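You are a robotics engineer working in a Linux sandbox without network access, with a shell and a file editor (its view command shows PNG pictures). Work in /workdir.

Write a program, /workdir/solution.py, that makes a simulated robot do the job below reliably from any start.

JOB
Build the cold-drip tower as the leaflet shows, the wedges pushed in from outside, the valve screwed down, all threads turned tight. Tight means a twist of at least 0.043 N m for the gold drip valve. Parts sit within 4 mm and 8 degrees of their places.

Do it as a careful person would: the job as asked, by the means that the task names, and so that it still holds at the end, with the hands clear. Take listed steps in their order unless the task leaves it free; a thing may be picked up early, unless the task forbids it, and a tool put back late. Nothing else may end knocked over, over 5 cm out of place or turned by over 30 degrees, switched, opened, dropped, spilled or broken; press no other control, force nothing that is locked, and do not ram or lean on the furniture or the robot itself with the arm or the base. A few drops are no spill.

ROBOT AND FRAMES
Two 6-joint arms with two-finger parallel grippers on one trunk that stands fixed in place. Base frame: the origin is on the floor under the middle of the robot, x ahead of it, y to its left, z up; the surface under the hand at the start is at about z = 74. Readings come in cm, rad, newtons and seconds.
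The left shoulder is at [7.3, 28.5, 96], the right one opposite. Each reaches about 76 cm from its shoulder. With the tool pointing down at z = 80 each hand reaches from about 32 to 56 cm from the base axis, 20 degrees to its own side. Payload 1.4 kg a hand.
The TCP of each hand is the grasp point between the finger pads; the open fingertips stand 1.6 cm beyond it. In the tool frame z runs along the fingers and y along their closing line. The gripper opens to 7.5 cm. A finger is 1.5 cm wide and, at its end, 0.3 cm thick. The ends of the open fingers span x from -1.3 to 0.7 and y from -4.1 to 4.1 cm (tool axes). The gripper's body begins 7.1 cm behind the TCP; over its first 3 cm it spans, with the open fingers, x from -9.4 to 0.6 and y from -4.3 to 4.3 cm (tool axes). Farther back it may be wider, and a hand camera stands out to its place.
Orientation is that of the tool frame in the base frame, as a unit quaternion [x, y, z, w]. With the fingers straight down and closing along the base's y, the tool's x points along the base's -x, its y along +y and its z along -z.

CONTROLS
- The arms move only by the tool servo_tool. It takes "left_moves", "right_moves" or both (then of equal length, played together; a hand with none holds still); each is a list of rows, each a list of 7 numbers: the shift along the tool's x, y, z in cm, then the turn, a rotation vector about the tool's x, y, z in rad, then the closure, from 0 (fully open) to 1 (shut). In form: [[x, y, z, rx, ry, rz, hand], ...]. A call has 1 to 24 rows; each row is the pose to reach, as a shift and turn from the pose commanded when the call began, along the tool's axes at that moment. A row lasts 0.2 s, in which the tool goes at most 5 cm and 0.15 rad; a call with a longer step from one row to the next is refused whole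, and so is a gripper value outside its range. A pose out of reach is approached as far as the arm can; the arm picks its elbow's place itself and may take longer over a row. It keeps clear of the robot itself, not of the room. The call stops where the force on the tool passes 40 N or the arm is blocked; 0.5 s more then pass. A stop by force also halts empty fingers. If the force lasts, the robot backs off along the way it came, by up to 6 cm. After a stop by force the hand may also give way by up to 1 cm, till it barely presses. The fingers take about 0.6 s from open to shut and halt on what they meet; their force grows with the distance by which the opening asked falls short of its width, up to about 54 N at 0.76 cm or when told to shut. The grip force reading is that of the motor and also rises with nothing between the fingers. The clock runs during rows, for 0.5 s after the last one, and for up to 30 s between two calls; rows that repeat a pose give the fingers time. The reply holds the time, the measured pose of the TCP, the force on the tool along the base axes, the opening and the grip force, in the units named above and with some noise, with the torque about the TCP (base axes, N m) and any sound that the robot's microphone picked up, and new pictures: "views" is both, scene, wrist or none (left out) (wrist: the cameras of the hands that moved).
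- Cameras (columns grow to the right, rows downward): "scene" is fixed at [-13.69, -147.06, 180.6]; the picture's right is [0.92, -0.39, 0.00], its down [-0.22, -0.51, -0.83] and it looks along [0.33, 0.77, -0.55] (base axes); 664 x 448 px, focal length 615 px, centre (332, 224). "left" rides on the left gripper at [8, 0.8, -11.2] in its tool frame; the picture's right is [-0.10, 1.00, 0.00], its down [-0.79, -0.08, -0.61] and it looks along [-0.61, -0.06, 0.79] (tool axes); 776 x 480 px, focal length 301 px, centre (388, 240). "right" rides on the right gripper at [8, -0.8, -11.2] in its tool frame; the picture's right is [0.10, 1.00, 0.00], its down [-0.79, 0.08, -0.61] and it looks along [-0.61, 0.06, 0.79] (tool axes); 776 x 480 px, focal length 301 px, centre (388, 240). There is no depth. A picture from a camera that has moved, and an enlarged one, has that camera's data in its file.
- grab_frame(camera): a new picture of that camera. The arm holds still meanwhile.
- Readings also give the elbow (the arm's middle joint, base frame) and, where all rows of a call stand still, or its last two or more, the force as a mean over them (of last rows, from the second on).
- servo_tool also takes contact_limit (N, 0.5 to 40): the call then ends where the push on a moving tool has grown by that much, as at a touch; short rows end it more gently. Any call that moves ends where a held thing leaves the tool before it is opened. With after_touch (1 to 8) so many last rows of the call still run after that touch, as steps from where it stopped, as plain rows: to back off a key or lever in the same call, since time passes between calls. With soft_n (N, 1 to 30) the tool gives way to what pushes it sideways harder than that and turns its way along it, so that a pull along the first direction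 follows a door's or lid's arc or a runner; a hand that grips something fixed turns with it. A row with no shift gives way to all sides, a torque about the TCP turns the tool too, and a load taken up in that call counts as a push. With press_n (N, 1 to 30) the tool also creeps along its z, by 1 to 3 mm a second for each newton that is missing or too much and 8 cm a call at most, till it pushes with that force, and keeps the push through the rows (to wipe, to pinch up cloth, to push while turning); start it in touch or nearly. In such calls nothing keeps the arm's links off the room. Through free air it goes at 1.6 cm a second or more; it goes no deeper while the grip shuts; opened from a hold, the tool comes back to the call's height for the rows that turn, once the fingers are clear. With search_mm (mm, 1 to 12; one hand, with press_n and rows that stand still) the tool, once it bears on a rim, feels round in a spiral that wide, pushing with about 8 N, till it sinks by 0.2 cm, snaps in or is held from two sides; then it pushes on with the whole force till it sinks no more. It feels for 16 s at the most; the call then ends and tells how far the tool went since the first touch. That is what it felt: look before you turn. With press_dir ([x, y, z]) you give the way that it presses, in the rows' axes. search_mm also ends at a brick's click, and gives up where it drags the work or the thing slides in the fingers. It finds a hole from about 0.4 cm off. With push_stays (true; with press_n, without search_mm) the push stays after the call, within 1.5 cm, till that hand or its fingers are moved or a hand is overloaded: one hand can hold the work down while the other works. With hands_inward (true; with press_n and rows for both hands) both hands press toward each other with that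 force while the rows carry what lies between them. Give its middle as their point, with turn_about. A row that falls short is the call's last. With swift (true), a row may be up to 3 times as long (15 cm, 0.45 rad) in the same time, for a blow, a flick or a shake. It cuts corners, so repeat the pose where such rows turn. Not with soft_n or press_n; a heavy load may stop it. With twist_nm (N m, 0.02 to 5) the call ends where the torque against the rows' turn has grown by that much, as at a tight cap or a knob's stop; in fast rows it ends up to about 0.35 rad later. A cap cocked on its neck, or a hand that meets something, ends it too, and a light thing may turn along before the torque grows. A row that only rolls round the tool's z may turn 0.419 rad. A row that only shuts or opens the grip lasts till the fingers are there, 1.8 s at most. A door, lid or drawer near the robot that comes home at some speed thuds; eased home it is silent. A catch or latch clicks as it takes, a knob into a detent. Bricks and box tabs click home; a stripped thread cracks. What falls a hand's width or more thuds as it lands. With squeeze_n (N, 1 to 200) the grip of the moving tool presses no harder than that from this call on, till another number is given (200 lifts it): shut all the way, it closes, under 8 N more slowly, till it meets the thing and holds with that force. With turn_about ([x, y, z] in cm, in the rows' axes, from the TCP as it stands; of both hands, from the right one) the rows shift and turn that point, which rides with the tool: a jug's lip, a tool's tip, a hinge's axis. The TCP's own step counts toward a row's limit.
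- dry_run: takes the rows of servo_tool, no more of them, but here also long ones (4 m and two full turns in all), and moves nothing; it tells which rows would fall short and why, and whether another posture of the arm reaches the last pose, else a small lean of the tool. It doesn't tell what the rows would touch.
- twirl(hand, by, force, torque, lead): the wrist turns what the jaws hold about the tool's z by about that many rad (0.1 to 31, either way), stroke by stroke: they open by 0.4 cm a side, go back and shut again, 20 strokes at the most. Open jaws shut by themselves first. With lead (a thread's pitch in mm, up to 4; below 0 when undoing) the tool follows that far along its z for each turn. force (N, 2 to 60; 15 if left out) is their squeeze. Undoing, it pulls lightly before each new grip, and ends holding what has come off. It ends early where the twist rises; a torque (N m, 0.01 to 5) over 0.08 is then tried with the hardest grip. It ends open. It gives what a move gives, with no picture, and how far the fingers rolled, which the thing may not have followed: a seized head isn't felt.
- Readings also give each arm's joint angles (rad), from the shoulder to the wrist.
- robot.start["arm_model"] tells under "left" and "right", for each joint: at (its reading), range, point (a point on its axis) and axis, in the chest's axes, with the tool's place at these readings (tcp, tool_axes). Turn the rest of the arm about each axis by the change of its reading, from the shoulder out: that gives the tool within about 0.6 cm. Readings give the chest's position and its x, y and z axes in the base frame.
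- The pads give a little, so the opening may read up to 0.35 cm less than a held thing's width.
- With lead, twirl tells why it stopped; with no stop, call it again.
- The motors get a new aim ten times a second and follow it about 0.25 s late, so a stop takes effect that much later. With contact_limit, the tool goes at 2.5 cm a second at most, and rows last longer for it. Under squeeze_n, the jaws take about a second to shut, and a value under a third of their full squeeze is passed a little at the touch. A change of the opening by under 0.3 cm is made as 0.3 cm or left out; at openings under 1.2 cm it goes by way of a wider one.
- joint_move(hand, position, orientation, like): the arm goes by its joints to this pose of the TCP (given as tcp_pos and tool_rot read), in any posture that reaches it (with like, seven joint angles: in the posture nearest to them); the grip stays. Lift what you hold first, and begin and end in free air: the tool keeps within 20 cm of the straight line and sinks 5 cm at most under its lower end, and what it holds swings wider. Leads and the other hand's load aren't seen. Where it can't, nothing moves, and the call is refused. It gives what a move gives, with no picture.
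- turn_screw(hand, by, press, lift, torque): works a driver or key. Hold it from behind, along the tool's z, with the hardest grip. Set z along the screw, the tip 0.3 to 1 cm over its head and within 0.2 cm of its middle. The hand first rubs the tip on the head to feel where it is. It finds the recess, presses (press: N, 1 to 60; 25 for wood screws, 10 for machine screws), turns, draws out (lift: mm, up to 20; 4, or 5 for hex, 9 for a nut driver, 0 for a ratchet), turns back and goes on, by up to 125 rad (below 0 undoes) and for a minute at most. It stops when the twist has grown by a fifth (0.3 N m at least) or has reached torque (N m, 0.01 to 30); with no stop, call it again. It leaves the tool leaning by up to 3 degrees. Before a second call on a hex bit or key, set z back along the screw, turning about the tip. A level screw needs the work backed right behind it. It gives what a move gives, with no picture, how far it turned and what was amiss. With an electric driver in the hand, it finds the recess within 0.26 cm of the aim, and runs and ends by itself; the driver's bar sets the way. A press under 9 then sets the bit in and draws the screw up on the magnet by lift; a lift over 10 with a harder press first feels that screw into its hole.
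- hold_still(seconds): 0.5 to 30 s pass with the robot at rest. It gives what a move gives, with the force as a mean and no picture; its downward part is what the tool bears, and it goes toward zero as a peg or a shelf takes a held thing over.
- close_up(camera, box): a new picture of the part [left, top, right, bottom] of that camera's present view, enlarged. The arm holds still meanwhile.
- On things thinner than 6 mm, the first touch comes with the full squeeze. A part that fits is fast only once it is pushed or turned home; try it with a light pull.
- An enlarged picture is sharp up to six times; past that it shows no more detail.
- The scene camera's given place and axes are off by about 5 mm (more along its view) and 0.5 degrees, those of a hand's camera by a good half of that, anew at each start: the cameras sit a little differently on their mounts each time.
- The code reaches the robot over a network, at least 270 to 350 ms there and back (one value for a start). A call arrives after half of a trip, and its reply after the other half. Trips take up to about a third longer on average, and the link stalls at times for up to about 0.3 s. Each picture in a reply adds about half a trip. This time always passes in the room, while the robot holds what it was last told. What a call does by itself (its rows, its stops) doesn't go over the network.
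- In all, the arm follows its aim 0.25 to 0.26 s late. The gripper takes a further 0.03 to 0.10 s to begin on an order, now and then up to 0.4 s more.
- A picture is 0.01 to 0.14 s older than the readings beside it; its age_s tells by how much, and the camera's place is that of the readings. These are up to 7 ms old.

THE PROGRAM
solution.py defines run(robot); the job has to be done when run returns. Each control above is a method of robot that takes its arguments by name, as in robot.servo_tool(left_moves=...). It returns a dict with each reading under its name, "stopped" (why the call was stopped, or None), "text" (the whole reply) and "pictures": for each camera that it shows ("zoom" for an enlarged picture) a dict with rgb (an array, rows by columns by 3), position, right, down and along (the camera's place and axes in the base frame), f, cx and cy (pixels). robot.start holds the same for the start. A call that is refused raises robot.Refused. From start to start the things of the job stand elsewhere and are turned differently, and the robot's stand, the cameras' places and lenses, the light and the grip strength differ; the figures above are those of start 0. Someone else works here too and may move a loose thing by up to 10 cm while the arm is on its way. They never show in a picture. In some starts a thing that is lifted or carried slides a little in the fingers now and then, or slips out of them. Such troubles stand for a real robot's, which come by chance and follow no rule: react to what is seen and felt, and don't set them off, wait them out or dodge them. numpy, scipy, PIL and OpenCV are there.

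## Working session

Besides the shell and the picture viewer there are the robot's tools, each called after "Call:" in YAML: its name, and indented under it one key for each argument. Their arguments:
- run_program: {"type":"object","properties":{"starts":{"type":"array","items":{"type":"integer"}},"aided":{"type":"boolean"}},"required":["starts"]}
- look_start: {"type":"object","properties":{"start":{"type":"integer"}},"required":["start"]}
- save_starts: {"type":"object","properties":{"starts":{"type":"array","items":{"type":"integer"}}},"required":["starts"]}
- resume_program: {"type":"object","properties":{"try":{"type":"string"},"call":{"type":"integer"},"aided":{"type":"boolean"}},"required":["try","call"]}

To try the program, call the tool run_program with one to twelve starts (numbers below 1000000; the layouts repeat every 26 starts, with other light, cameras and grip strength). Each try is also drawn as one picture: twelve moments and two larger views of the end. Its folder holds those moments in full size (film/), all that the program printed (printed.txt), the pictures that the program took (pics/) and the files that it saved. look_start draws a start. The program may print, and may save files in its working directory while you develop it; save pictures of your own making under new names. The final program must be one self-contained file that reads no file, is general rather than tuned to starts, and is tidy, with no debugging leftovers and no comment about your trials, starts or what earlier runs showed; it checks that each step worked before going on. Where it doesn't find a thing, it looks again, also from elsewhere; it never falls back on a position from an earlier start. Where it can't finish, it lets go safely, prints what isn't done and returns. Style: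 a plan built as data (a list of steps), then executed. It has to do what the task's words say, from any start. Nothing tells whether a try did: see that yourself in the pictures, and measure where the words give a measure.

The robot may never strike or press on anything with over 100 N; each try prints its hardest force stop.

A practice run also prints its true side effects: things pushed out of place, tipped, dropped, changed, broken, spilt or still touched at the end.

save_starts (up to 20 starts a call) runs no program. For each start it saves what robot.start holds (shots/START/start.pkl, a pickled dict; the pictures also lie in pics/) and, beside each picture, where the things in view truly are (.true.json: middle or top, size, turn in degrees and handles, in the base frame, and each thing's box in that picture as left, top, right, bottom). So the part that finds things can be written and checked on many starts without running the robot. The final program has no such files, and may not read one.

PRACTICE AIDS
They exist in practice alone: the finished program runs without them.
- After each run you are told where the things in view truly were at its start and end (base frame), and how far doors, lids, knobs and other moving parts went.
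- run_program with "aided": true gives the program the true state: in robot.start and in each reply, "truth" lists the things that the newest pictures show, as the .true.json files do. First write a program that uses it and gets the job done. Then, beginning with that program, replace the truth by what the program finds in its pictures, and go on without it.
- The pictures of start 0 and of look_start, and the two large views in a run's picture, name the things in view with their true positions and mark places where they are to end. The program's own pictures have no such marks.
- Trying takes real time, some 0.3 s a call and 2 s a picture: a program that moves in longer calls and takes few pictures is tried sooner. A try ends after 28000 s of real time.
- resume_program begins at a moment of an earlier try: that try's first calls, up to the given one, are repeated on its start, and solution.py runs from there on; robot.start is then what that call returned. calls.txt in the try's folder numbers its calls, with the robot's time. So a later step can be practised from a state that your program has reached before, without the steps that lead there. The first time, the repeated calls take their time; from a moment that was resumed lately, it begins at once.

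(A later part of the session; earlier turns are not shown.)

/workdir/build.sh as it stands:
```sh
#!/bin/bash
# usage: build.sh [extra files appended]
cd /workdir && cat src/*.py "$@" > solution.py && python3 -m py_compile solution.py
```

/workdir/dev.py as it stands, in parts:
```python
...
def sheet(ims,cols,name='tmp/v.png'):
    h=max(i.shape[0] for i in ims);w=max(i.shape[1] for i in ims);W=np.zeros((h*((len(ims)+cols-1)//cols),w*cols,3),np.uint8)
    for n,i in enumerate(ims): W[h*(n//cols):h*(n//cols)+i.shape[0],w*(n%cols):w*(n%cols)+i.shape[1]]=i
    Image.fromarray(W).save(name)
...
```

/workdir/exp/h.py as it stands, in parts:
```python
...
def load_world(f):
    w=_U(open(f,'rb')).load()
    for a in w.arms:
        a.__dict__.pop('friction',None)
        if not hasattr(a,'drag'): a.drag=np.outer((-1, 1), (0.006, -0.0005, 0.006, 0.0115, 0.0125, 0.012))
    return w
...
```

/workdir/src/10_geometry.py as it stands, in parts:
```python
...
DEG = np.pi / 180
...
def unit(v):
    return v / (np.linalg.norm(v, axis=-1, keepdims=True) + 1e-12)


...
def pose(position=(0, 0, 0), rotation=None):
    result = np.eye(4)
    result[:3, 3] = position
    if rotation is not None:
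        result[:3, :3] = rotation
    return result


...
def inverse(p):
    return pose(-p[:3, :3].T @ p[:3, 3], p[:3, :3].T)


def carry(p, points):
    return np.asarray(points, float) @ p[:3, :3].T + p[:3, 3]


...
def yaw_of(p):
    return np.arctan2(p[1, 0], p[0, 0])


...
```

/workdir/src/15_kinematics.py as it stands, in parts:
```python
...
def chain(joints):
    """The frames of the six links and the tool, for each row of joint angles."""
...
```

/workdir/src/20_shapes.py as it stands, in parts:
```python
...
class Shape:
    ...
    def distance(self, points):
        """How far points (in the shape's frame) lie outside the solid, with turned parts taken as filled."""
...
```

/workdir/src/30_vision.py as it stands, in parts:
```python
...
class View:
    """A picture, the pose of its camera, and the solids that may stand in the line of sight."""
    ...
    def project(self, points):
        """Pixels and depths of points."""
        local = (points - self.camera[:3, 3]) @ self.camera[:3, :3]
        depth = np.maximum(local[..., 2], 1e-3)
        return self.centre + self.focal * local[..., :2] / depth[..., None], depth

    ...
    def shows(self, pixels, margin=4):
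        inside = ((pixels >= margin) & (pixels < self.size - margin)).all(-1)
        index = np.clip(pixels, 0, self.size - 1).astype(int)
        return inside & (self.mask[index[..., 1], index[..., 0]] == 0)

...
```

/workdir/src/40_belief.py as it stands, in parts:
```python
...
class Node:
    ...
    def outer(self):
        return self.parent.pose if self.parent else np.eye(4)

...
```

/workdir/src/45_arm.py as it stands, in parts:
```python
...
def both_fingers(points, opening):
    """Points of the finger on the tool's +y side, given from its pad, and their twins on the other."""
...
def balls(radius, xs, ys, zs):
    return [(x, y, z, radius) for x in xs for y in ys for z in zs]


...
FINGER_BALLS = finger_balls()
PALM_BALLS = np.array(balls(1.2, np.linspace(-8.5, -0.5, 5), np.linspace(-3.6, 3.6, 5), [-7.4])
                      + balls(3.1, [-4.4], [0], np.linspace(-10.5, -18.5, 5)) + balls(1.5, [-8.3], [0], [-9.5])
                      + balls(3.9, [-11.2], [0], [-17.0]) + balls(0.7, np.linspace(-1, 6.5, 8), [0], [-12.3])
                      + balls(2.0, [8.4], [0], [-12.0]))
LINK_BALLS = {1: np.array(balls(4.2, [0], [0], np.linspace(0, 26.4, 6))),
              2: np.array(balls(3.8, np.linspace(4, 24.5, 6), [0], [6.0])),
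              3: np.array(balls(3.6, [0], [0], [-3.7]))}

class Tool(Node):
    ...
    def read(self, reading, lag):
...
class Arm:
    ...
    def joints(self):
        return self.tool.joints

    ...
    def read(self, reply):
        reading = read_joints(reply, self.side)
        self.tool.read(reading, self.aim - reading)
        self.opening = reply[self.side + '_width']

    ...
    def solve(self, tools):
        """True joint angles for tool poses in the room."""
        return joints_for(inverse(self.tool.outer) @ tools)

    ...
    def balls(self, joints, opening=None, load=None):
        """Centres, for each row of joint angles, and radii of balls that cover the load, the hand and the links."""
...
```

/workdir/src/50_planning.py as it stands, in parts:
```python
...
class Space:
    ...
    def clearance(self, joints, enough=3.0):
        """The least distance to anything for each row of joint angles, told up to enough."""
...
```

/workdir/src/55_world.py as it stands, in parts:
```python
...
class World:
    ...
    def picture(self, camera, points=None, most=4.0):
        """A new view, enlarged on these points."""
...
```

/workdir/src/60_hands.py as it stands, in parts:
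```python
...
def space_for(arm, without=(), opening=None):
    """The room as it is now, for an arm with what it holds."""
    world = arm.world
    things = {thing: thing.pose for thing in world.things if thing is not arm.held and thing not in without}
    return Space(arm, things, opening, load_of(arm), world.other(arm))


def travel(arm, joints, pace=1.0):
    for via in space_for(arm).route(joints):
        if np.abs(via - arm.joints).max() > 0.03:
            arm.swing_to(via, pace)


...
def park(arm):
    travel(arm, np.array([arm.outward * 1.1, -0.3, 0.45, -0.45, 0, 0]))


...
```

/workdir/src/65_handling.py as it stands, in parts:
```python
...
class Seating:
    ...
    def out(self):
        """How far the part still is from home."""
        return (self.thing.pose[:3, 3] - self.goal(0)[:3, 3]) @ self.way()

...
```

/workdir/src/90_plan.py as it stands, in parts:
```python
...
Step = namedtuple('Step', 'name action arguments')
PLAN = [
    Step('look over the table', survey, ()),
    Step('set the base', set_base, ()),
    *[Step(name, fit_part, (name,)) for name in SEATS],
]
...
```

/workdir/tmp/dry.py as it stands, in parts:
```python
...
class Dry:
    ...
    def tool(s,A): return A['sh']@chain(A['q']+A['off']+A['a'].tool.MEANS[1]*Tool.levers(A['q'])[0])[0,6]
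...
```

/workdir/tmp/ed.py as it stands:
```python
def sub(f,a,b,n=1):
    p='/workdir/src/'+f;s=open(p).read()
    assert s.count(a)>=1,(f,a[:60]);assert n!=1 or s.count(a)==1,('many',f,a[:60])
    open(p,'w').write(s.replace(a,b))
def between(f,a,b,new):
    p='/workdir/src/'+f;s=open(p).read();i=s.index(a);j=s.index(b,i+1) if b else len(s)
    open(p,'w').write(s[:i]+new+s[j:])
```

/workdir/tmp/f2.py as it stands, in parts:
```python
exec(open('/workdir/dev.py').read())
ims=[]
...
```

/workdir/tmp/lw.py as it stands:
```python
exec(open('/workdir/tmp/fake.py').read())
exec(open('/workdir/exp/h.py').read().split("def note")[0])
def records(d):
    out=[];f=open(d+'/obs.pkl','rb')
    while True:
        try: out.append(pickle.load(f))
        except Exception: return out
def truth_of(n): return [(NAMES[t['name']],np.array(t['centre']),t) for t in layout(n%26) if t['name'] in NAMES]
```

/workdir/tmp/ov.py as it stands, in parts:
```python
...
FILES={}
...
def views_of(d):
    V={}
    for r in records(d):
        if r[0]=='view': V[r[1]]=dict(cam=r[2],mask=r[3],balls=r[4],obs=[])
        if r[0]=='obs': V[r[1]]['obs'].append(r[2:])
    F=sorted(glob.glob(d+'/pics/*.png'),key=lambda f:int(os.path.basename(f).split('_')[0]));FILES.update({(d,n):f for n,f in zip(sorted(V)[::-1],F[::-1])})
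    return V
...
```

```bash
cd /workdir && cut -c1-190 runs/023_start1/log.txt | tail -90
```

```text
 195  233.6 SNAP first upright cpu 5
 195  233.6 STEP second upright
 195  233.6 PICK upright left cost 0.72 tilt 55 [59.63 13.88 86.31]
 201  244.7   steer l tool z20.21 [-2.2  1.3 -2.7] [13 14  1] tol 5.0 F [-9.1, 3.8, -0.8] w 2.75  l:upr98 l:upr98
 203  248.0   steer l tool z18.53 [-0.4  1.  -2. ] [9 8 3] tol 2.5 F [-9.4, 2.7, -1.4] w 2.75  l:upr99
 205  251.1   steer l tool z17.17 [-0.9 -0.3 -1. ] [2 4 1] tol 1.6 F [-10.1, 2.0, 0.4] w 2.75  l:upr98
 209  258.9   held [ 1.59  0.42 -0.55  5.2   4.27  7.72] w 1.15
 209  258.9 PLACE second upright
 218  273.2   cams [[39.0, -1.0, 95.0], [24.0, -31.0, 95.0]]
 221  277.2   steer l upright z2.07 [ 2.  -5.5  6.4] [-16 -15 -13] tol 2.5 F [2.0, -0.7, 3.2] w 1.15 r:rac- l:bas- l:upr100 r:bas79 r:upr86 l:bas- l:upr100 r:bas82 r:upr89
 224  280.6   steer l upright z2.53 [-0.1 -3.1  1.8] [-11  -6   3] tol 2.5 F [-5.8, 5.6, -2.1] w 1.15  l:bas- l:upr100 r:bas77 r:upr88
 227  284.1   steer l upright z2.11 [ 2.2 -3.7  2. ] [-10 -10   6] tol 1.2 F [1.9, 0.3, 1.7] w 1.15  l:bas- l:upr99 r:bas82 r:upr88
 230  287.3   steer l upright z2.16 [ 1.7 -1.3  1.5] [ -4 -11  -1] tol 1.2 F [2.3, -0.8, 2.1] w 1.15  l:bas- l:upr100 r:bas83 r:upr86
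 233  290.6   steer l upright z2.15 [ 1.3 -1.   1.6] [ -2 -10  -1] tol 1.2 F [0.1, 0.7, 1.8] w 1.15  l:bas- l:upr100 r:bas80 r:upr86
 236  293.8   steer l upright z2.16 [ 0.8 -0.6  1.5] [ 0 -8 -2] tol 1.2 F [0.3, 0.8, 1.1] w 1.15  l:bas- l:upr100 r:bas80 r:upr87
 239  296.8   steer l upright z1.47 [0.7 0.6 1.4] [ 1 -1 -3] tol 1.0 F [0.9, 0.1, 2.8] w 1.15  l:bas- l:upr100 r:bas82 r:upr86
 242  300.1   steer l upright z0.48 [ 0.4 -0.2 -0.3] [-1 -3  3] tol 1.0 F [0.5, -1.4, 3.7] w 1.15  l:bas- l:upr100 r:bas88 r:upr97
 247  307.8   check [-0.2 -0.4 -0.1  1.6 -2.1  6.8] :bas- l:upr100 r:bas85 r:upr95
 248  310.3 SNAP second upright cpu 8
 248  310.3 STEP dish
 248  310.3 PICK dish right cost 1.24 tilt 30 [ 37.18 -33.47  74.74]
 255  325.2   steer r tool z6.75 [ 3.6  0.5 -0.9] [-1 -8  0] tol 5.0 F [-0.4, -1.2, 3.6] w 7.5 :sta93 r:lon87 r:res69 r:upr94 r:sho84 r:wed78 r:wed88 r:dis96 r:dis92
 257  328.7   steer r tool z4.39 [ 1.6 -0.4 -1.5] [-3 -3 -2] tol 2.5 F [-5.4, -0.1, 3.5] w 7.5  r:dis90
 259  331.8   steer r tool z2.52 [-1.3 -0.3 -1.8] [0 4 3] tol 1.6 F [-4.6, -0.6, 3.4] w 7.5  r:dis91
 261  334.6   steer r tool z2.46 [-1.6 -0.1 -1.3] [3 4 5] tol 1.6 F [-2.8, -0.3, 2.9] w 7.5  r:dis93
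 264  340.1   held [ 2.2   0.07 -0.25 -8.09  4.3  -0.99] w 5.69
 264  340.1 PLACE dish
 276  366.1   cams [[33.0, -44.0, 84.0], [20.0, 4.0, 102.0]]
 280  375.9   steer r dish z2.57 [3.2 4.6 0.5] [ 6 -1 19] tol 2.5 F [-4.5, -3.8, 1.5] w 5.67 :rac98 r:bas77 r:dis96 l:bas89 l:dis74 r:bas95 r:dis93 l:bas85 l:dis95
 283  379.4   steer r dish z2.66 [ 0.9  2.2 -0.3] [-3  9 45] tol 2.5 F [1.0, -2.6, 0.3] w 5.67  r:bas81 r:dis95 l:bas82 l:dis94
 286  383.0   steer r dish z2.38 [-2.1  1.1 -1.3] [-10  19  47] tol 1.0 F [-2.5, -2.9, 2.3] w 5.67  r:bas93 r:dis95 l:bas83 l:dis93
 289  386.4   steer r dish z2.39 [-1.4  0.6 -1.2] [-15  15  49] tol 1.0 F [-2.8, -1.4, 2.3] w 5.67  r:bas93 r:dis93 l:bas82 l:dis93
 292  389.7   steer r dish z2.32 [-1.4 -0.2 -0.6] [-20  14  48] tol 1.0 F [-4.8, -1.5, 2.4] w 5.67  r:bas92 r:dis94 l:bas87 l:dis95
 295  393.2   steer r dish z2.35 [-0.4 -0.4 -0.8] [-19   3  68] tol 1.0 F [-3.2, -2.3, 1.5] w 5.67  r:bas89 r:dis94 l:bas88 l:dis95
 298  396.8   steer r dish z2.22 [-12.   -1.9  -7.3] [-19  44  20] tol 1.0 F [-4.6, -2.6, 2.3] w 5.67  r:bas92 r:dis93 l:bas84 l:dis92
 301  400.3   steer r dish z2.23 [-15.4  -2.7  -6.7] [-20  54  11] tol 1.0 F [-4.6, -3.7, 2.8] w 5.67  r:bas93 r:dis94 l:bas87 l:dis94
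 304  403.9   steer r dish z2.25 [-14.8  -3.6  -6.8] [-26  52  11] tol 1.0 F [-0.3, -1.9, 4.1] w 5.67  r:bas93 r:dis94 l:bas90 l:dis94
 307  407.4   steer r dish z2.49 [-7.  -0.8 -2.1] [-9 23  7] tol 1.0 F [0.0, -1.4, -3.5] w 5.67  r:bas90 r:dis94 l:bas89 l:dis93
 310  410.7   steer r dish z2.50 [-6.9 -0.7 -2.1] [-11  24   8] tol 1.0 F [0.8, -0.6, 2.0] w 5.67  r:bas95 r:dis93 l:bas88 l:dis94
 313  414.0   steer r dish z2.49 [-6.1 -1.  -2.1] [-10  24   7] tol 1.0 F [-2.2, -2.4, 2.0] w 5.67  r:bas90 r:dis94 l:bas91 l:dis94
 316  417.4   steer r dish z2.55 [-5.1 -0.4 -2.6] [-8 20  4] tol 1.0 F [-4.9, -2.8, 2.2] w 5.67  r:bas93 r:dis93 l:bas91 l:dis96
 319  420.5   steer r dish z2.57 [-4.4 -0.3 -2.9] [-6 16  5] tol 1.0 F [-4.4, -3.3, 2.3] w 5.67  r:bas92 r:dis93 l:bas87 l:dis96
 322  424.2   steer r dish z2.61 [-1.5 -1.3 -3.3] [-12  -6  38] tol 1.0 F [-3.9, -2.9, 3.2] w 5.67  r:bas90 r:dis94 l:bas89 l:dis94
 325  427.5   steer r dish z2.22 [-13.5  -5.2  -7.1] [-29  57  11] tol 1.0 F [0.3, -1.9, 5.4] w 5.67  r:bas89 r:dis94 l:bas86 l:dis94
 328  431.1   steer r dish z2.32 [-14.1  -4.6  -7.6] [-22  49   3] tol 1.0 F [-3.9, -1.7, 3.7] w 5.67  r:bas92 r:dis94 l:bas85 l:dis91
 331  434.6   steer r dish z2.29 [-13.6  -4.4  -7.4] [-22  48   6] tol 1.0 F [1.0, -1.3, 5.1] w 5.67  r:bas94 r:dis94 l:bas90 l:dis94
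 334  438.1   steer r dish z2.53 [-3.7 -0.2 -2.5] [-9 16  7] tol 1.0 F [0.9, -3.3, -2.5] w 5.67  r:bas93 r:dis92 l:bas91 l:dis95
 337  441.6   steer r dish z2.52 [-2.7 -1.4 -2.5] [-15   4  28] tol 1.0 F [-5.5, -2.9, 2.4] w 5.67  r:bas96 r:dis94 l:bas92 l:dis96
 340  445.1   steer r dish z2.52 [-3.6 -1.5 -2.6] [-16  13  14] tol 1.0 F [-4.4, -1.0, 3.8] w 5.67  r:bas95 r:dis95 l:bas93 l:dis96
 343  448.5   steer r dish z2.52 [-3.6 -1.4 -2.5] [-16  13  15] tol 1.0 F [-3.5, -1.6, 3.3] w 5.67  r:bas95 r:dis94 l:bas92 l:dis96
 346  451.8   steer r dish z2.52 [-3.4 -1.3 -2.4] [-16  12  16] tol 1.0 F [-4.5, -1.4, 2.3] w 5.67  r:bas95 r:dis94 l:bas91 l:dis97
 349  455.2   steer r dish z2.52 [-2.8 -0.9 -2.4] [-15   9  17] tol 1.0 F [-4.7, -2.6, 2.8] w 5.67  r:bas95 r:dis93 l:bas93 l:dis96
 352  458.6   steer r dish z2.15 [-14.7  -4.2  -5.9] [-26  56   6] tol 1.0 F [-2.1, -3.1, 4.8] w 5.67  r:bas94 r:dis95 l:bas90 l:dis92
 355  462.1   steer r dish z2.15 [-12.3  -3.9  -6.6] [-25  48  16] tol 1.0 F [-4.1, -2.3, 4.6] w 5.67  r:bas94 r:dis94 l:bas86 l:dis95
 358  465.7   steer r dish z2.21 [-12.7  -4.   -6.8] [-20  41  13] tol 1.0 F [-4.1, -2.8, 3.8] w 5.67  r:bas95 r:dis95 l:bas87 l:dis93
 361  469.2   steer r dish z2.45 [-4.5 -1.  -1.8] [-8 17  1] tol 1.0 F [4.3, 0.5, -0.4] w 5.67  r:bas97 r:dis93 l:bas90 l:dis94
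 364  473.1   steer r dish z2.41 [-1.5 -0.5 -1.6] [ -4 -10  52] tol 1.0 F [-2.7, -1.8, 3.6] w 5.67  r:bas92 r:dis92 l:bas85 l:dis94
 367  476.5   steer r dish z2.40 [-1.4 -0.4 -1.5] [ -4 -10  54] tol 1.0 F [-1.7, -2.3, 4.4] w 5.67  r:bas94 r:dis93 l:bas86 l:dis93
 370  479.8   steer r dish z2.33 [-2.3 -0.8 -0.9] [-6 -9 63] tol 1.0 F [-2.9, -2.8, 3.8] w 5.67  r:bas95 r:dis93 l:bas86 l:dis96
 373  483.6   steer r dish z2.39 [-3.4 -2.2 -1.3] [-16   7  27] tol 1.0 F [-2.8, -1.2, 1.7] w 5.67  r:bas97 r:dis95 l:bas90 l:dis97
 376  487.3   steer r dish z2.39 [-4.3 -2.  -1.2] [-16  19   0] tol 1.0 F [-1.1, -0.8, 1.0] w 5.67  r:bas99 r:dis94 l:bas92 l:dis94
 379  490.6   steer r dish z1.99 [-14.8  -5.4  -4.5] [-27  57   9] tol 1.0 F [-2.4, -3.6, 5.2] w 5.67  r:bas94 r:dis96 l:bas88 l:dis96
 382  494.2   steer r dish z2.10 [-13.6  -4.5  -5.5] [-22  45   5] tol 1.0 F [-3.3, -2.3, 3.3] w 5.67  r:bas94 r:dis96 l:bas84 l:dis92
 385  497.8   steer r dish z2.10 [-13.1  -4.4  -5.4] [-21  44   7] tol 1.0 F [1.6, -2.0, 5.4] w 5.67  r:bas96 r:dis96 l:bas87 l:dis95
 388  501.4   steer r dish z2.06 [13.8  6.4  1.8] [ 19 -44  12] tol 1.0 F [0.8, -1.8, -3.0] w 5.67  r:bas86 r:dis90 l:bas90 l:dis96
 391  504.9   steer r dish z2.01 [8.7 3.9 2.7] [ 15 -33  12] tol 1.0 F [-4.4, -4.2, 5.3] w 5.67  r:bas90 r:dis90 l:bas90 l:dis94
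 394  508.2   steer r dish z2.11 [2.4 0.9 1.6] [ 4 -5 -2] tol 1.0 F [0.4, -2.4, -3.2] w 5.67  r:bas95 r:dis93 l:bas89 l:dis95
 397  511.9   steer r dish z2.10 [1.  0.5 1.7] [  0   6 -21] tol 1.0 F [0.7, 0.0, -4.4] w 5.67  r:bas89 r:dis93 l:bas88 l:dis95
 400  515.2   steer r dish z2.15 [0.7 0.4 1.5] [  0  10 -20] tol 1.0 F [3.6, -0.3, -2.9] w 5.67  r:bas88 r:dis93 l:bas89 l:dis96
 403  518.4   steer r dish z1.55 [0.5 0.2 0.5] [-3 -4  4] tol 1.0 F [-5.1, -1.0, 4.1] w 5.67  r:bas95 r:dis94 l:bas92 l:dis95
 406  521.8   steer r dish z1.53 [-0.6  0.5  0.6] [-9  0 -2] tol 1.0 F [-3.5, 0.7, 2.3] w 5.67  r:bas92 r:dis96 l:bas95 l:dis91
 410  529.4   check [ 0.7  0.9  0.1 -5.6 -2.1 -4.8] :bas86 r:dis89 l:bas92 l:dis98
 411  531.9 SNAP dish cpu 20
 411  531.9 STEP carafe
 411  531.9 PICK carafe right cost 0.28 tilt 20 [ 22.95 -46.97  77.1 ]
 417  541.9   steer r tool z8.37 [-1.4 -5.1  3.6] [-14 -10 -11] tol 5.0 F [-1.5, -1.7, 2.8] w 6.57 :upr88 r:sho86 r:res60 r:lon57 r:bas66 r:col96 r:wed90 r:car74 r:car79
 419  545.0   steer r tool z5.97 [-0.3 -2.1  1.3] [ -9  -3 -12] tol 2.5 F [-1.2, -1.3, 3.0] w 6.57  r:car80
 421  548.1   steer r tool z3.87 [ 1.3 -2.8  1.5] [-5 -3 -7] tol 1.6 F [-0.5, -0.3, 3.8] w 6.57  r:car75
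 423  550.8   steer r tool z4.16 [-1.3  0.  -1.3] [ 8 10 -5] tol 1.6 F [3.4, -2.9, -1.7] w 6.57  r:car79
 428  560.9   held [  1.83   0.43   0.31 -11.35   2.34  10.73] w 4.87
 428  560.9 PLACE carafe
 439  584.5   cams [[35.0, -24.0, 105.0], [38.0, 11.0, 97.0]]
 443  593.9   steer r carafe z4.69 [-18.6 -10.3  -9.3] [-41  66  -2] tol 2.5 F [-1.0, 0.6, 5.2] w 4.87 :wed86 r:dis69 r:car83 l:dis92 l:car88 r:dis81 r:car86 l:dis91 l:car84
 446  597.6   steer r carafe z4.67 [-17.9  -9.4  -9.1] [-36  63   3] tol 2.5 F [-0.5, -0.4, 4.3] w 4.87  r:dis43! r:car86 l:dis91 l:car82
 449  601.3   steer r carafe z4.68 [-17.8 -10.4 -13.2] [-38  63   1] tol 1.5 F [0.8, -1.4, 6.4] w 4.87  r:dis82 r:car86 l:dis91 l:car85
 452  605.1   steer r carafe z4.65 [-18.2 -11.  -13. ] [-40  65   0] tol 1.5 F [-1.6, 0.2, 7.5] w 4.87  r:dis81 r:car87 l:dis91 l:car82
 455  608.8   steer r carafe z4.62 [-20.1 -11.9 -12.7] [-43  71  -3] tol 1.5 F [0.1, -0.1, 7.5] w 4.87  r:dis83 r:car88 l:dis91 l:car83
 456  613.0 !! servo_tool stopped in row 9 (right hand): the arm was blocked (forearm on something outside); the commanded pose is now the measured one None
 457  614.0 TROUBLE the right arm was stopped: stopped in row 9 (right hand): the arm was blocked (forearm on something outside); the commanded pose is now the measured one
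 458  615.3 SNAP carafe cpu 23
```

View /workdir/runs/023_start1/film.png

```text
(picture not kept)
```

```bash
cd /workdir && cat src/15_kinematics.py | head -40 && cat > tmp/g1.py <<'E'
exec(open('/workdir/tmp/ov.py').read().split("if __name__")[0])
d='/workdir/runs/023_start1';w=load_world(glob.glob(d+'/w_0248*')[0]);a=w.right;up=w.placed['first upright'],w.placed['second upright']
w2=load_world(glob.glob(d+'/w_0411*')[0]);w3=load_world(glob.glob(d+'/w_0458*')[0])
for ww in (w,w2,w3): print([np.round(ww.placed[k].pose[:3,3],2) for k in ('base','first upright','second upright')],yaw_of(ww.placed['base'].pose)/DEG)
for r in records(d):
    if r[0]=='call' and r[1] in (283,292,295,298,301,304,352,400,403,406,440,441,443,444,446,447,449,450,452,453)or r[0]=='call' and r[1]+1 in (282,291,294,297,300,351,399,402,442,445,451):
        J=a.solve(r[6][1]);F=a.tool.outer@chain(J)[0];u=(w if r[1]<300 else w2).placed['first upright']
        top=carry(u.pose,[0,0,23.8]);c,rad=a.balls(J);gap=u.shape.distance(carry(inverse(u.pose),c[0]))-rad
        print(r[1],'J',J,'top in link2',carry(inverse(F[2]),top).round(1),'link3',carry(inverse(F[3]),top).round(1),'gap %.2f'%gap.min(),len(rad)-gap.argmin())
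E
python3 tmp/g1.py
```

```text
# ---------------------------------------------------------------- kinematics of an arm, from its shoulder

AXES = (2, 1, 1, 1, 0, 2)
LINKS = np.array([(0, 0, 0), (2.01, 0, 0), (0, 0, 26.4), (24.49, 0, 6.0), (0, 0, -7.38), (0, 0, 0)])
FLANGE = pose((-4.405, 0, -16.645), np.diag([-1.0, 1.0, -1.0]))
LOWEST = np.array([-2.5, -1.536, -1.536, -3.107, -1.536, -2.059])
HIGHEST = np.array([2.5, 2.059, 1.483, -0.035, 1.536, 2.059])


def chain(joints):
    """The frames of the six links and the tool, for each row of joint angles."""
    joints = np.reshape(joints, (-1, 6))
    frames = np.tile(np.eye(4), (len(joints), 7, 1, 1))
    frames[:, :6, :3, 3], frames[:, 6] = LINKS, FLANGE
    cosine, sine = np.cos(joints), np.sin(joints)
    for i, axis in enumerate(AXES):
        a, b = (axis + 1) % 3, (axis + 2) % 3
        frames[:, i, a, a] = frames[:, i, b, b] = cosine[:, i]
        frames[:, i, b, a], frames[:, i, a, b] = sine[:, i], -sine[:, i]
    for i in range(1, 7):
        frames[:, i] = frames[:, i - 1] @ frames[:, i]
    return frames


def joints_for(tools):
    """The joint angles, elbow up, for tool poses; not numbers where a pose is beyond the arm's length."""
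    wrist = tools @ inverse(FLANGE)
    bearing = np.arctan2(wrist[..., 1, 3], wrist[..., 0, 3])
    cosine, sine = np.cos(bearing)[..., None], np.sin(bearing)[..., None]
    onward = cosine * wrist[..., 0, :] + sine * wrist[..., 1, :]
    sideways = cosine * wrist[..., 1, :] - sine * wrist[..., 0, :]
    pitch = np.arctan2(onward[..., 2], wrist[..., 2, 2])
    out = onward[..., 3] - LINKS[4, 2] * np.sin(pitch) - LINKS[1, 0]
    up = wrist[..., 2, 3] - LINKS[4, 2] * np.cos(pitch)
    upper, lower, span = LINKS[2, 2], np.linalg.norm(LINKS[3]), np.hypot(out, up)
    with np.errstate(invalid='ignore'):
        shoulder = np.arctan2(out, up) - np.arccos((upper ** 2 + span ** 2 - lower ** 2) / (2 * upper * span))
        elbow = np.arccos((span ** 2 - upper ** 2 - lower ** 2) / (2 * upper * lower)) - np.arctan2(LINKS[3, 0], LINKS[3, 2])
[array([ 31.46, -15.71,  74.04]), array([ 24.29, -15.84,  74.49]), array([ 38.67, -15.54,  74.43])] 1.0580163122939588
[array([ 31.93, -13.65,  74.02]), array([ 24.92, -15.22,  74.48]), array([ 38.96, -12.04,  74.42])] 12.669551466202197
[array([ 32.08, -13.29,  74.02]), array([ 25.08, -14.87,  74.46]), array([ 39.11, -11.64,  74.43])] 12.973666692699153
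281 J [ 0.373  0.24   0.847 -1.296  0.486  1.153] top in link2 [27.   6.8  1. ] link3 [-4.1  6.8 -3.8] gap 0.42 85
290 J [ 0.374  0.259  0.849 -1.325  0.497  1.153] top in link2 [26.7  6.8  1.2] link3 [-4.1  6.8 -3.3] gap 0.58 85
293 J [ 0.375  0.258  0.849 -1.325  0.496  1.131] top in link2 [26.7  6.8  1.2] link3 [-4.1  6.8 -3.3] gap 0.48 85
296 J [ 0.375  0.286  0.817 -1.326  0.496  1.201] top in link2 [26.2  6.8  0.5] link3 [-4.9  6.8 -3. ] gap 1.34 88
299 J [ 0.378  0.295  0.805 -1.325  0.495  1.217] top in link2 [26.   6.7  0.3] link3 [-5.1  6.7 -2.9] gap 1.58 88
350 J [ 0.399  0.324  0.77  -1.304  0.505  1.261] top in link2 [26.   7.   0.6] link3 [-4.8  7.  -2.9] gap 1.18 85
398 J [ 0.426  0.351  0.715 -1.167  0.507  1.351] top in link2 [25.6  6.4 -0.4] link3 [-5.5  6.4 -3.5] gap 0.40 88
401 J [ 0.423  0.376  0.714 -1.194  0.515  1.332] top in link2 [25.1  6.4 -0.3] link3 [-5.6  6.4 -2.9] gap 0.62 86
440 J [ 0.528  0.14   0.467 -0.674  0.337  1.255] top in link2 [28.4  4.  -9.4] link3 [ -6.6   4.  -14.5] gap -0.01 86
441 J [ 0.528  0.249  0.616 -1.049  0.337  1.259] top in link2 [27.6  4.  -3.7] link3 [-6.8  4.  -7.5] gap 1.81 87
444 J [ 0.53   0.248  0.616 -1.039  0.334  1.251] top in link2 [27.6  3.9 -3.7] link3 [-6.8  3.9 -7.6] gap 1.62 87
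447 J [ 0.531  0.25   0.617 -1.045  0.334  1.252] top in link2 [27.6  3.9 -3.6] link3 [-6.8  3.9 -7.5] gap 1.66 87
450 J [ 0.531  0.249  0.617 -1.05   0.333  1.251] top in link2 [27.6  3.9 -3.7] link3 [-6.8  3.9 -7.5] gap 1.77 87
453 J [ 0.534  0.252  0.617 -1.059  0.334  1.254] top in link2 [27.6  3.8 -3.6] link3 [-6.9  3.8 -7.4] gap 1.85 87
```

```bash
cd /workdir && ls runs/023_start1/film | head -20; ls runs/023_start1/pics | wc -l; cat > tmp/g2.py <<'E'
exec(open('/workdir/tmp/ov.py').read().split("if __name__")[0])
import sys
C=[]
for d in sorted(glob.glob('/workdir/runs/02[03]_*')+glob.glob('/workdir/runs/019_*')):
    V=views_of(d)
    for n,v in V.items():
        if v['cam']=='scene' or not v['obs'] or (d,n) not in FILES: continue
        p=json.load(open(FILES[d,n][:-3]+'json'))
        if p['f']>400: continue
        view=View({**p,'rgb':np.zeros((480,776,3),np.uint8)},v['obs'][0][2]);B=v['balls']
        px,dep=view.project(B[[-1,-2,-3],:3].astype(float))
        if view.shows(px,10).sum()>=1: C.append((d[-10:],n,dep.round(),px.round()[0]))
for c in C: print(c)
E
python3 tmp/g2.py
```

```text
00_111s.png
01_134s.png
02_162s.png
03_183s.png
04_215s.png
05_254s.png
06_300s.png
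07_353s.png
08_414s.png
09_462s.png
10_545s.png
11_615s.png
416
('019_start1', 126, array([46., 47., 46.]), array([450., 328.]))
('019_start1', 127, array([46., 47., 46.]), array([450., 328.]))
('020_start1', 130, array([35., 34., 33.]), array([472., 439.]))
('020_start1', 133, array([39., 38., 36.]), array([432., 466.]))
('020_start1', 151, array([38., 37., 35.]), array([410., 387.]))
('020_start1', 154, array([38., 37., 35.]), array([409., 389.]))
('023_start1', 127, array([35., 34., 33.]), array([476., 439.]))
('023_start1', 212, array([54., 55., 53.]), array([343., 319.]))
('023_start1', 213, array([54., 55., 53.]), array([343., 319.]))
```

```bash
cd /workdir && cat > exp/e12.py <<'E'

def shots(world):
    import pickle
    R,L=world.right,world.left;out=[]
    def shoot(direction,dist=33):
        F=R.tool.outer@chain(R.joints)[0];focus=F[4][:3,3];want=F[3][:3,:3]@unit(np.array(direction,float))
        J=np.random.default_rng(1).uniform((-1.9,-1.2,-1.2,-3.0,-1.4,-1.9),(1.9,1.8,1.35,-0.1,1.4,1.9),(150000,6))
        C=L.tool.outer@chain(J)[:,6]@L.camera.local;rays=focus-C[:,:3,3];r,d,a=(rays[:,None]@C[:,:3,:3])[:,0].T;D=np.linalg.norm(rays,axis=1)
        ok=(D>26)&(D<55)&(np.abs(r)<.6*a)&(d>-.5*a)&(d<-.2*a);J=J[ok];m=-unit(rays[ok])@want-.004*D[ok];m[space_for(L).clearance(J,5.)<4.5]=-9
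        for i in np.argsort(-m)[:5]:
            try: travel(L,J[i]);break
            except Blocked: pass
    def pic():
        F=R.tool.outer@chain(R.joints)[0];pts=F[4][:3,3]+16*np.vstack([np.eye(3),-np.eye(3)])
        for cam in (L.camera,world.scene):
            v=world.picture(cam,pts);out.append((cam.name,v.rgb,v.focal,v.centre,cam.pose,F,R.joints.copy()))
        pickle.dump(out,open('log.pkl','wb'))
    park(L)
    travel(R,np.array([0.55,0.1,0.1,-1.0,0,0]))
    for direction in ((0,1,0),(1,0.3,0)):
        shoot(direction)
        for j4,j5 in ((0,0),(0,1.57),(0.8,0)):
            travel(R,np.array([0.55,0.1,0.1,-1.0,j4,j5]));pic()
PLAN[2:]=[Step('shots',shots,())]
E
cat exp/e12.py exp/h.py > tmp/x.py; ./build.sh tmp/x.py
```

```text
(no output)
```

Call:
resume_program:
  try: "019_start1"
  call: 104

```text
start 1: the program ran to its end; ended at 161 s after 22 calls; force stops 0; side effects: none; picture: runs/024_start1/film.png
truly, at the start (base frame, cm): walnut tower base middle [32.1, -15.6, 75.0], turned -179.0 degrees; walnut upright middle [59.0, 23.0, 86.3], turned -83.0 degrees; bamboo wedge middle [29.9, -27.2, 74.9], turned 36.0 degrees; walnut upright middle [60.1, 14.0, 86.3], turned -83.0 degrees; bamboo wedge middle [37.7, -42.7, 74.9], turned -123.0 degrees; short walnut shelf middle [28.5, 24.4, 75.6], turned -97.0 degrees; long walnut shelf middle [29.4, 1.0, 74.6], turned 161.0 degrees; gold drip dish middle [37.9, -33.1, 74.7], turned -64.0 degrees; small glass carafe middle [23.7, -46.7, 77.1], turned 171.0 degrees; white carafe collar middle [28.5, -58.1, 74.9], turned -112.0 degrees; short brewing glass middle [50.7, -21.6, 76.6], turned -37.0 degrees; steel tea basket middle [55.9, -33.4, 76.3], turned 91.0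 degrees; white drip spreader middle [56.5, -43.3, 75.0], turned 107.0 degrees; tall blue water glass middle [51.3, 1.0, 77.7], turned 73.0 degrees; round walnut lid middle [47.7, -32.1, 74.8], turned 99.0 degrees; gold drip valve middle [40.5, -55.1, 74.8], turned -11.0 degrees
truly, at the end (base frame, cm): walnut tower base middle [32.1, -15.6, 75.0], turned -179.0 degrees; walnut upright middle [59.0, 23.0, 86.3], turned -83.0 degrees; bamboo wedge middle [29.9, -27.2, 74.9], turned 36.0 degrees; walnut upright middle [60.1, 14.0, 86.3], turned -83.0 degrees; bamboo wedge middle [37.7, -42.7, 74.9], turned -123.0 degrees; short walnut shelf middle [28.5, 24.4, 75.6], turned -97.0 degrees; long walnut shelf middle [29.4, 1.0, 74.6], turned 161.0 degrees; gold drip dish middle [37.9, -33.1, 74.7], turned -64.0 degrees; small glass carafe middle [23.7, -46.7, 77.1], turned 171.0 degrees; white carafe collar middle [28.5, -58.1, 74.9], turned -112.0 degrees; short brewing glass middle [50.7, -21.6, 76.6], turned -37.0 degrees; steel tea basket middle [55.9, -33.4, 76.3], turned 91.0 degrees; white drip spreader middle [56.5, -43.3, 75.0], turned 107.0 degrees; tall blue water glass middle [51.3, 1.0, 77.7], turned 73.0 degrees; round walnut lid middle [47.7, -32.1, 74.8], turned 99.0 degrees; gold drip valve middle [40.5, -55.1, 74.8], turned -11.0 degrees
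```

```bash
cd /workdir && cat > tmp/g3.py <<'E'
exec(open('/workdir/dev.py').read())
out=pickle.load(open('runs/024_start1/log.pkl','rb'));ims=[]
def warp(o,k,axes,centre,half=(20,15),s=15,plane=0):
    name,rgb,f,c,cam,F,J=o;v=View({'rgb':rgb,'f':f,'cx':c[0]+.5,'cy':c[1]+.5},cam)
    a,b=np.meshgrid(np.arange(-half[0],half[0],1/s),np.arange(half[1],-half[1],-1/s));P=np.array(centre)+a[...,None]*axes[0]+b[...,None]*axes[1]
    px=v.project(carry(F[k],P))[0].astype(np.float32);im=cv2.remap(rgb,px,None,cv2.INTER_CUBIC);im=(np.clip(im/np.percentile(im,99.5),0,1)**.5*255).astype(np.uint8);im=np.ascontiguousarray(im)
    for x in range(-40,41,5):
        for y in range(-40,41,5):
            u=(int((x-np.dot(centre,axes[0])+half[0])*s),int((half[1]-y+np.dot(centre,axes[1]))*s));cv2.drawMarker(im,u,(255,0,0) if (x,y)!=(0,0) else (0,255,0),cv2.MARKER_CROSS,7)
    cv2.putText(im,'%s eye %s J %s'%(name,carry(inverse(F[k]),cam[:3,3]).round(),J[3:].round(1)),(3,12),0,.45,(255,255,0),1,cv2.LINE_AA)
    return im
for i in (0,2): ims.append(warp(out[i],3,(X,Z),(0,0,-9),(20,19),14))
for i in (6,8): ims.append(warp(out[i],3,(Y,Z),(0,0,-9),(20,19),14))
sheet(ims,2)
E
python3 tmp/g3.py
```

```text
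(no output)
```

View /workdir/tmp/v.png

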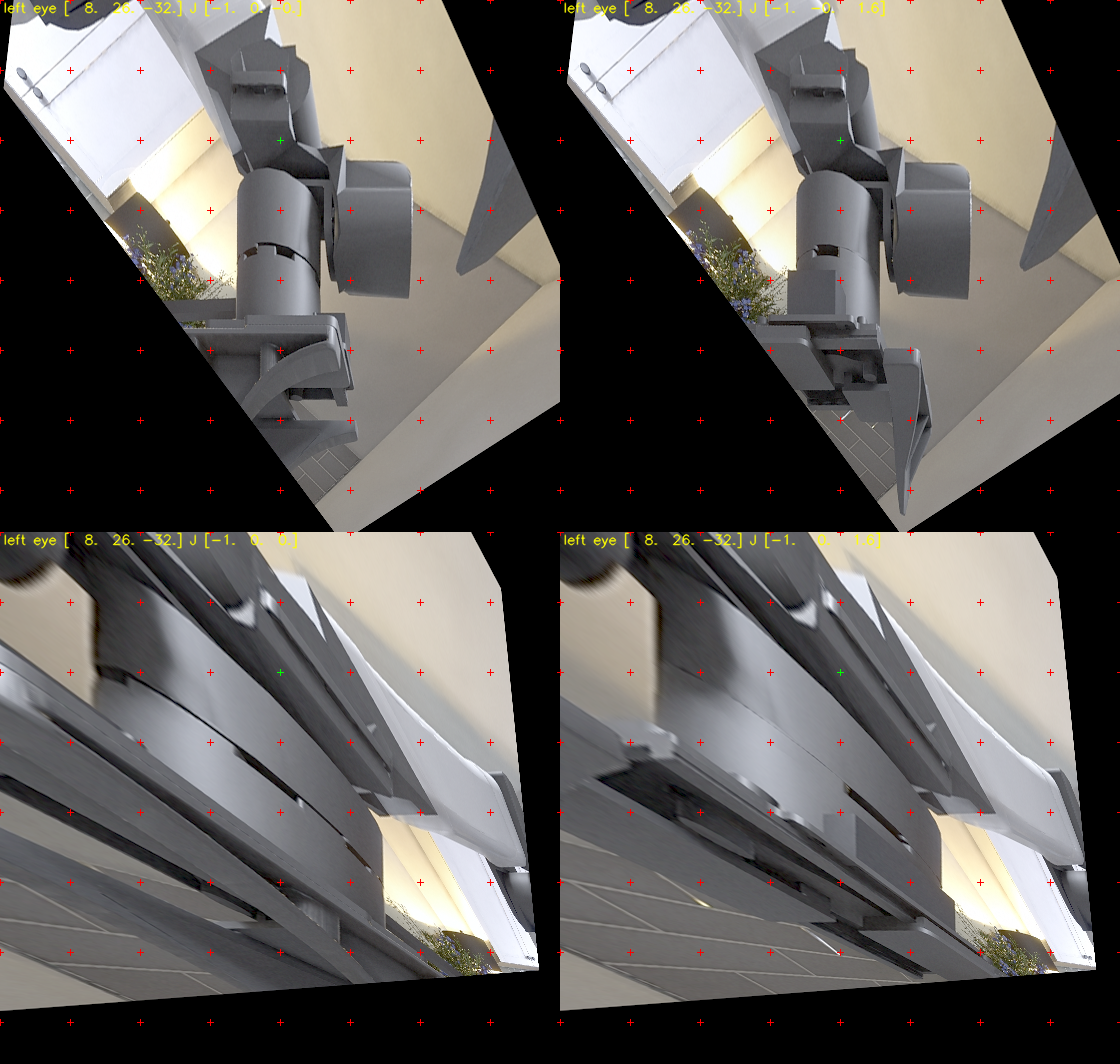

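```bash
cd /workdir && cat > tmp/e.py <<'E'
exec(open('/workdir/tmp/ed.py').read())
sub('45_arm.py','''                      + balls(3.9, [-11.2], [0], [-17.0]) + balls(0.7,''','''                      + balls(0.7,''')
sub('45_arm.py','''              3: np.array(balls(3.6, [0], [0], [-3.7]))}''','''              3: np.array(balls(3.6, [0], [0], [-3.0]) + balls(2.2, [4.8], [0], [-3.4]) + balls(2.0, [5.2, 8.1], [-1.2, 1.2], [-8.6, -6.1]))}''')
E
python3 tmp/e.py; sed -i "s/u=(w if r\[1\]<300 else w2).placed\['first upright'\]/u=(w if r[1]<300 else w2).placed['second upright']/" tmp/g1.py; python3 tmp/g1.py | cut -c1-150 | tail -14; cat > tmp/g3.py <<'E'
exec(open('/workdir/dev.py').read())
out=pickle.load(open('runs/024_start1/log.pkl','rb'));ims=[]
for i in (1,3,5,0,2,4):
    name,rgb,f,c,cam,F,J=out[i];v=View({'rgb':rgb,'f':f,'cx':c[0]+.5,'cy':c[1]+.5},cam);im=np.ascontiguousarray((np.clip(rgb/np.percentile(rgb,99.5),0,1)**.6*255).astype(np.uint8));m=np.zeros(im.shape[:2],np.uint8)
    for k,g in {6:np.vstack([both_fingers(FINGER_BALLS,7.5),PALM_BALLS]),**LINK_BALLS}.items():
        px,d=v.project(carry(F[k],g[:,:3]))
        for p,dd,r in zip(px,d,g[:,3]): cv2.circle(m,tuple(p.astype(int).tolist()),int(max(r,0)*f/dd),1,-1)
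    cv2.drawContours(im,cv2.findContours(m,cv2.RETR_LIST,cv2.CHAIN_APPROX_NONE)[0],-1,(0,255,0),1);ims.append(cv2.resize(im,(520,int(520*im.shape[0]/im.shape[1])),interpolation=cv2.INTER_AREA))
sheet(ims,3)
E
python3 tmp/g3.py
```

```text
281 J [ 0.373  0.24   0.847 -1.296  0.486  1.153] top in link2 [33.5  1.8 13. ] link3 [ 9.2  1.8 -6.8] gap -2.23 2
290 J [ 0.374  0.259  0.849 -1.325  0.497  1.153] top in link2 [32.9  1.8 13.3] link3 [ 9.1  1.8 -6.4] gap -2.36 2
293 J [ 0.375  0.258  0.849 -1.325  0.496  1.131] top in link2 [32.9  1.8 13.3] link3 [ 9.1  1.8 -6.4] gap -2.33 2
296 J [ 0.375  0.286  0.817 -1.326  0.496  1.201] top in link2 [32.5  1.8 12.6] link3 [ 8.4  1.8 -6.1] gap -2.10 2
299 J [ 0.378  0.295  0.805 -1.325  0.495  1.217] top in link2 [32.4  1.7 12.4] link3 [ 8.1  1.7 -6.1] gap -2.02 1
350 J [ 0.399  0.324  0.77  -1.304  0.505  1.261] top in link2 [32.7  4.4 13.2] link3 [ 9.1  4.4 -6. ] gap -0.54 2
398 J [ 0.426  0.351  0.715 -1.167  0.507  1.351] top in link2 [32.6  3.4 11.8] link3 [ 8.6  3.4 -5.2] gap -1.70 2
401 J [ 0.423  0.376  0.714 -1.194  0.515  1.332] top in link2 [31.8  3.5 12.2] link3 [ 8.5  3.5 -4.5] gap -1.65 2
440 J [ 0.528  0.14   0.467 -0.674  0.337  1.255] top in link2 [39.8 -0.4 -1.7] link3 [  7.1  -0.4 -15.6] gap 1.15 63
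441 J [ 0.528  0.249  0.616 -1.049  0.337  1.259] top in link2 [36.7 -0.4  6.7] link3 [  6.7  -0.4 -10.3] gap -0.79 63
444 J [ 0.53   0.248  0.616 -1.039  0.334  1.251] top in link2 [36.7 -0.5  6.7] link3 [  6.8  -0.5 -10.2] gap -0.57 63
447 J [ 0.531  0.25   0.617 -1.045  0.334  1.252] top in link2 [36.7 -0.5  6.7] link3 [  6.7  -0.5 -10.2] gap -0.63 63
450 J [ 0.531  0.249  0.617 -1.05   0.333  1.251] top in link2 [36.7 -0.5  6.7] link3 [  6.7  -0.5 -10.2] gap -0.73 63
453 J [ 0.534  0.252  0.617 -1.059  0.334  1.254] top in link2 [36.6 -0.7  6.8] link3 [  6.6  -0.7 -10.2] gap -0.82 63
```

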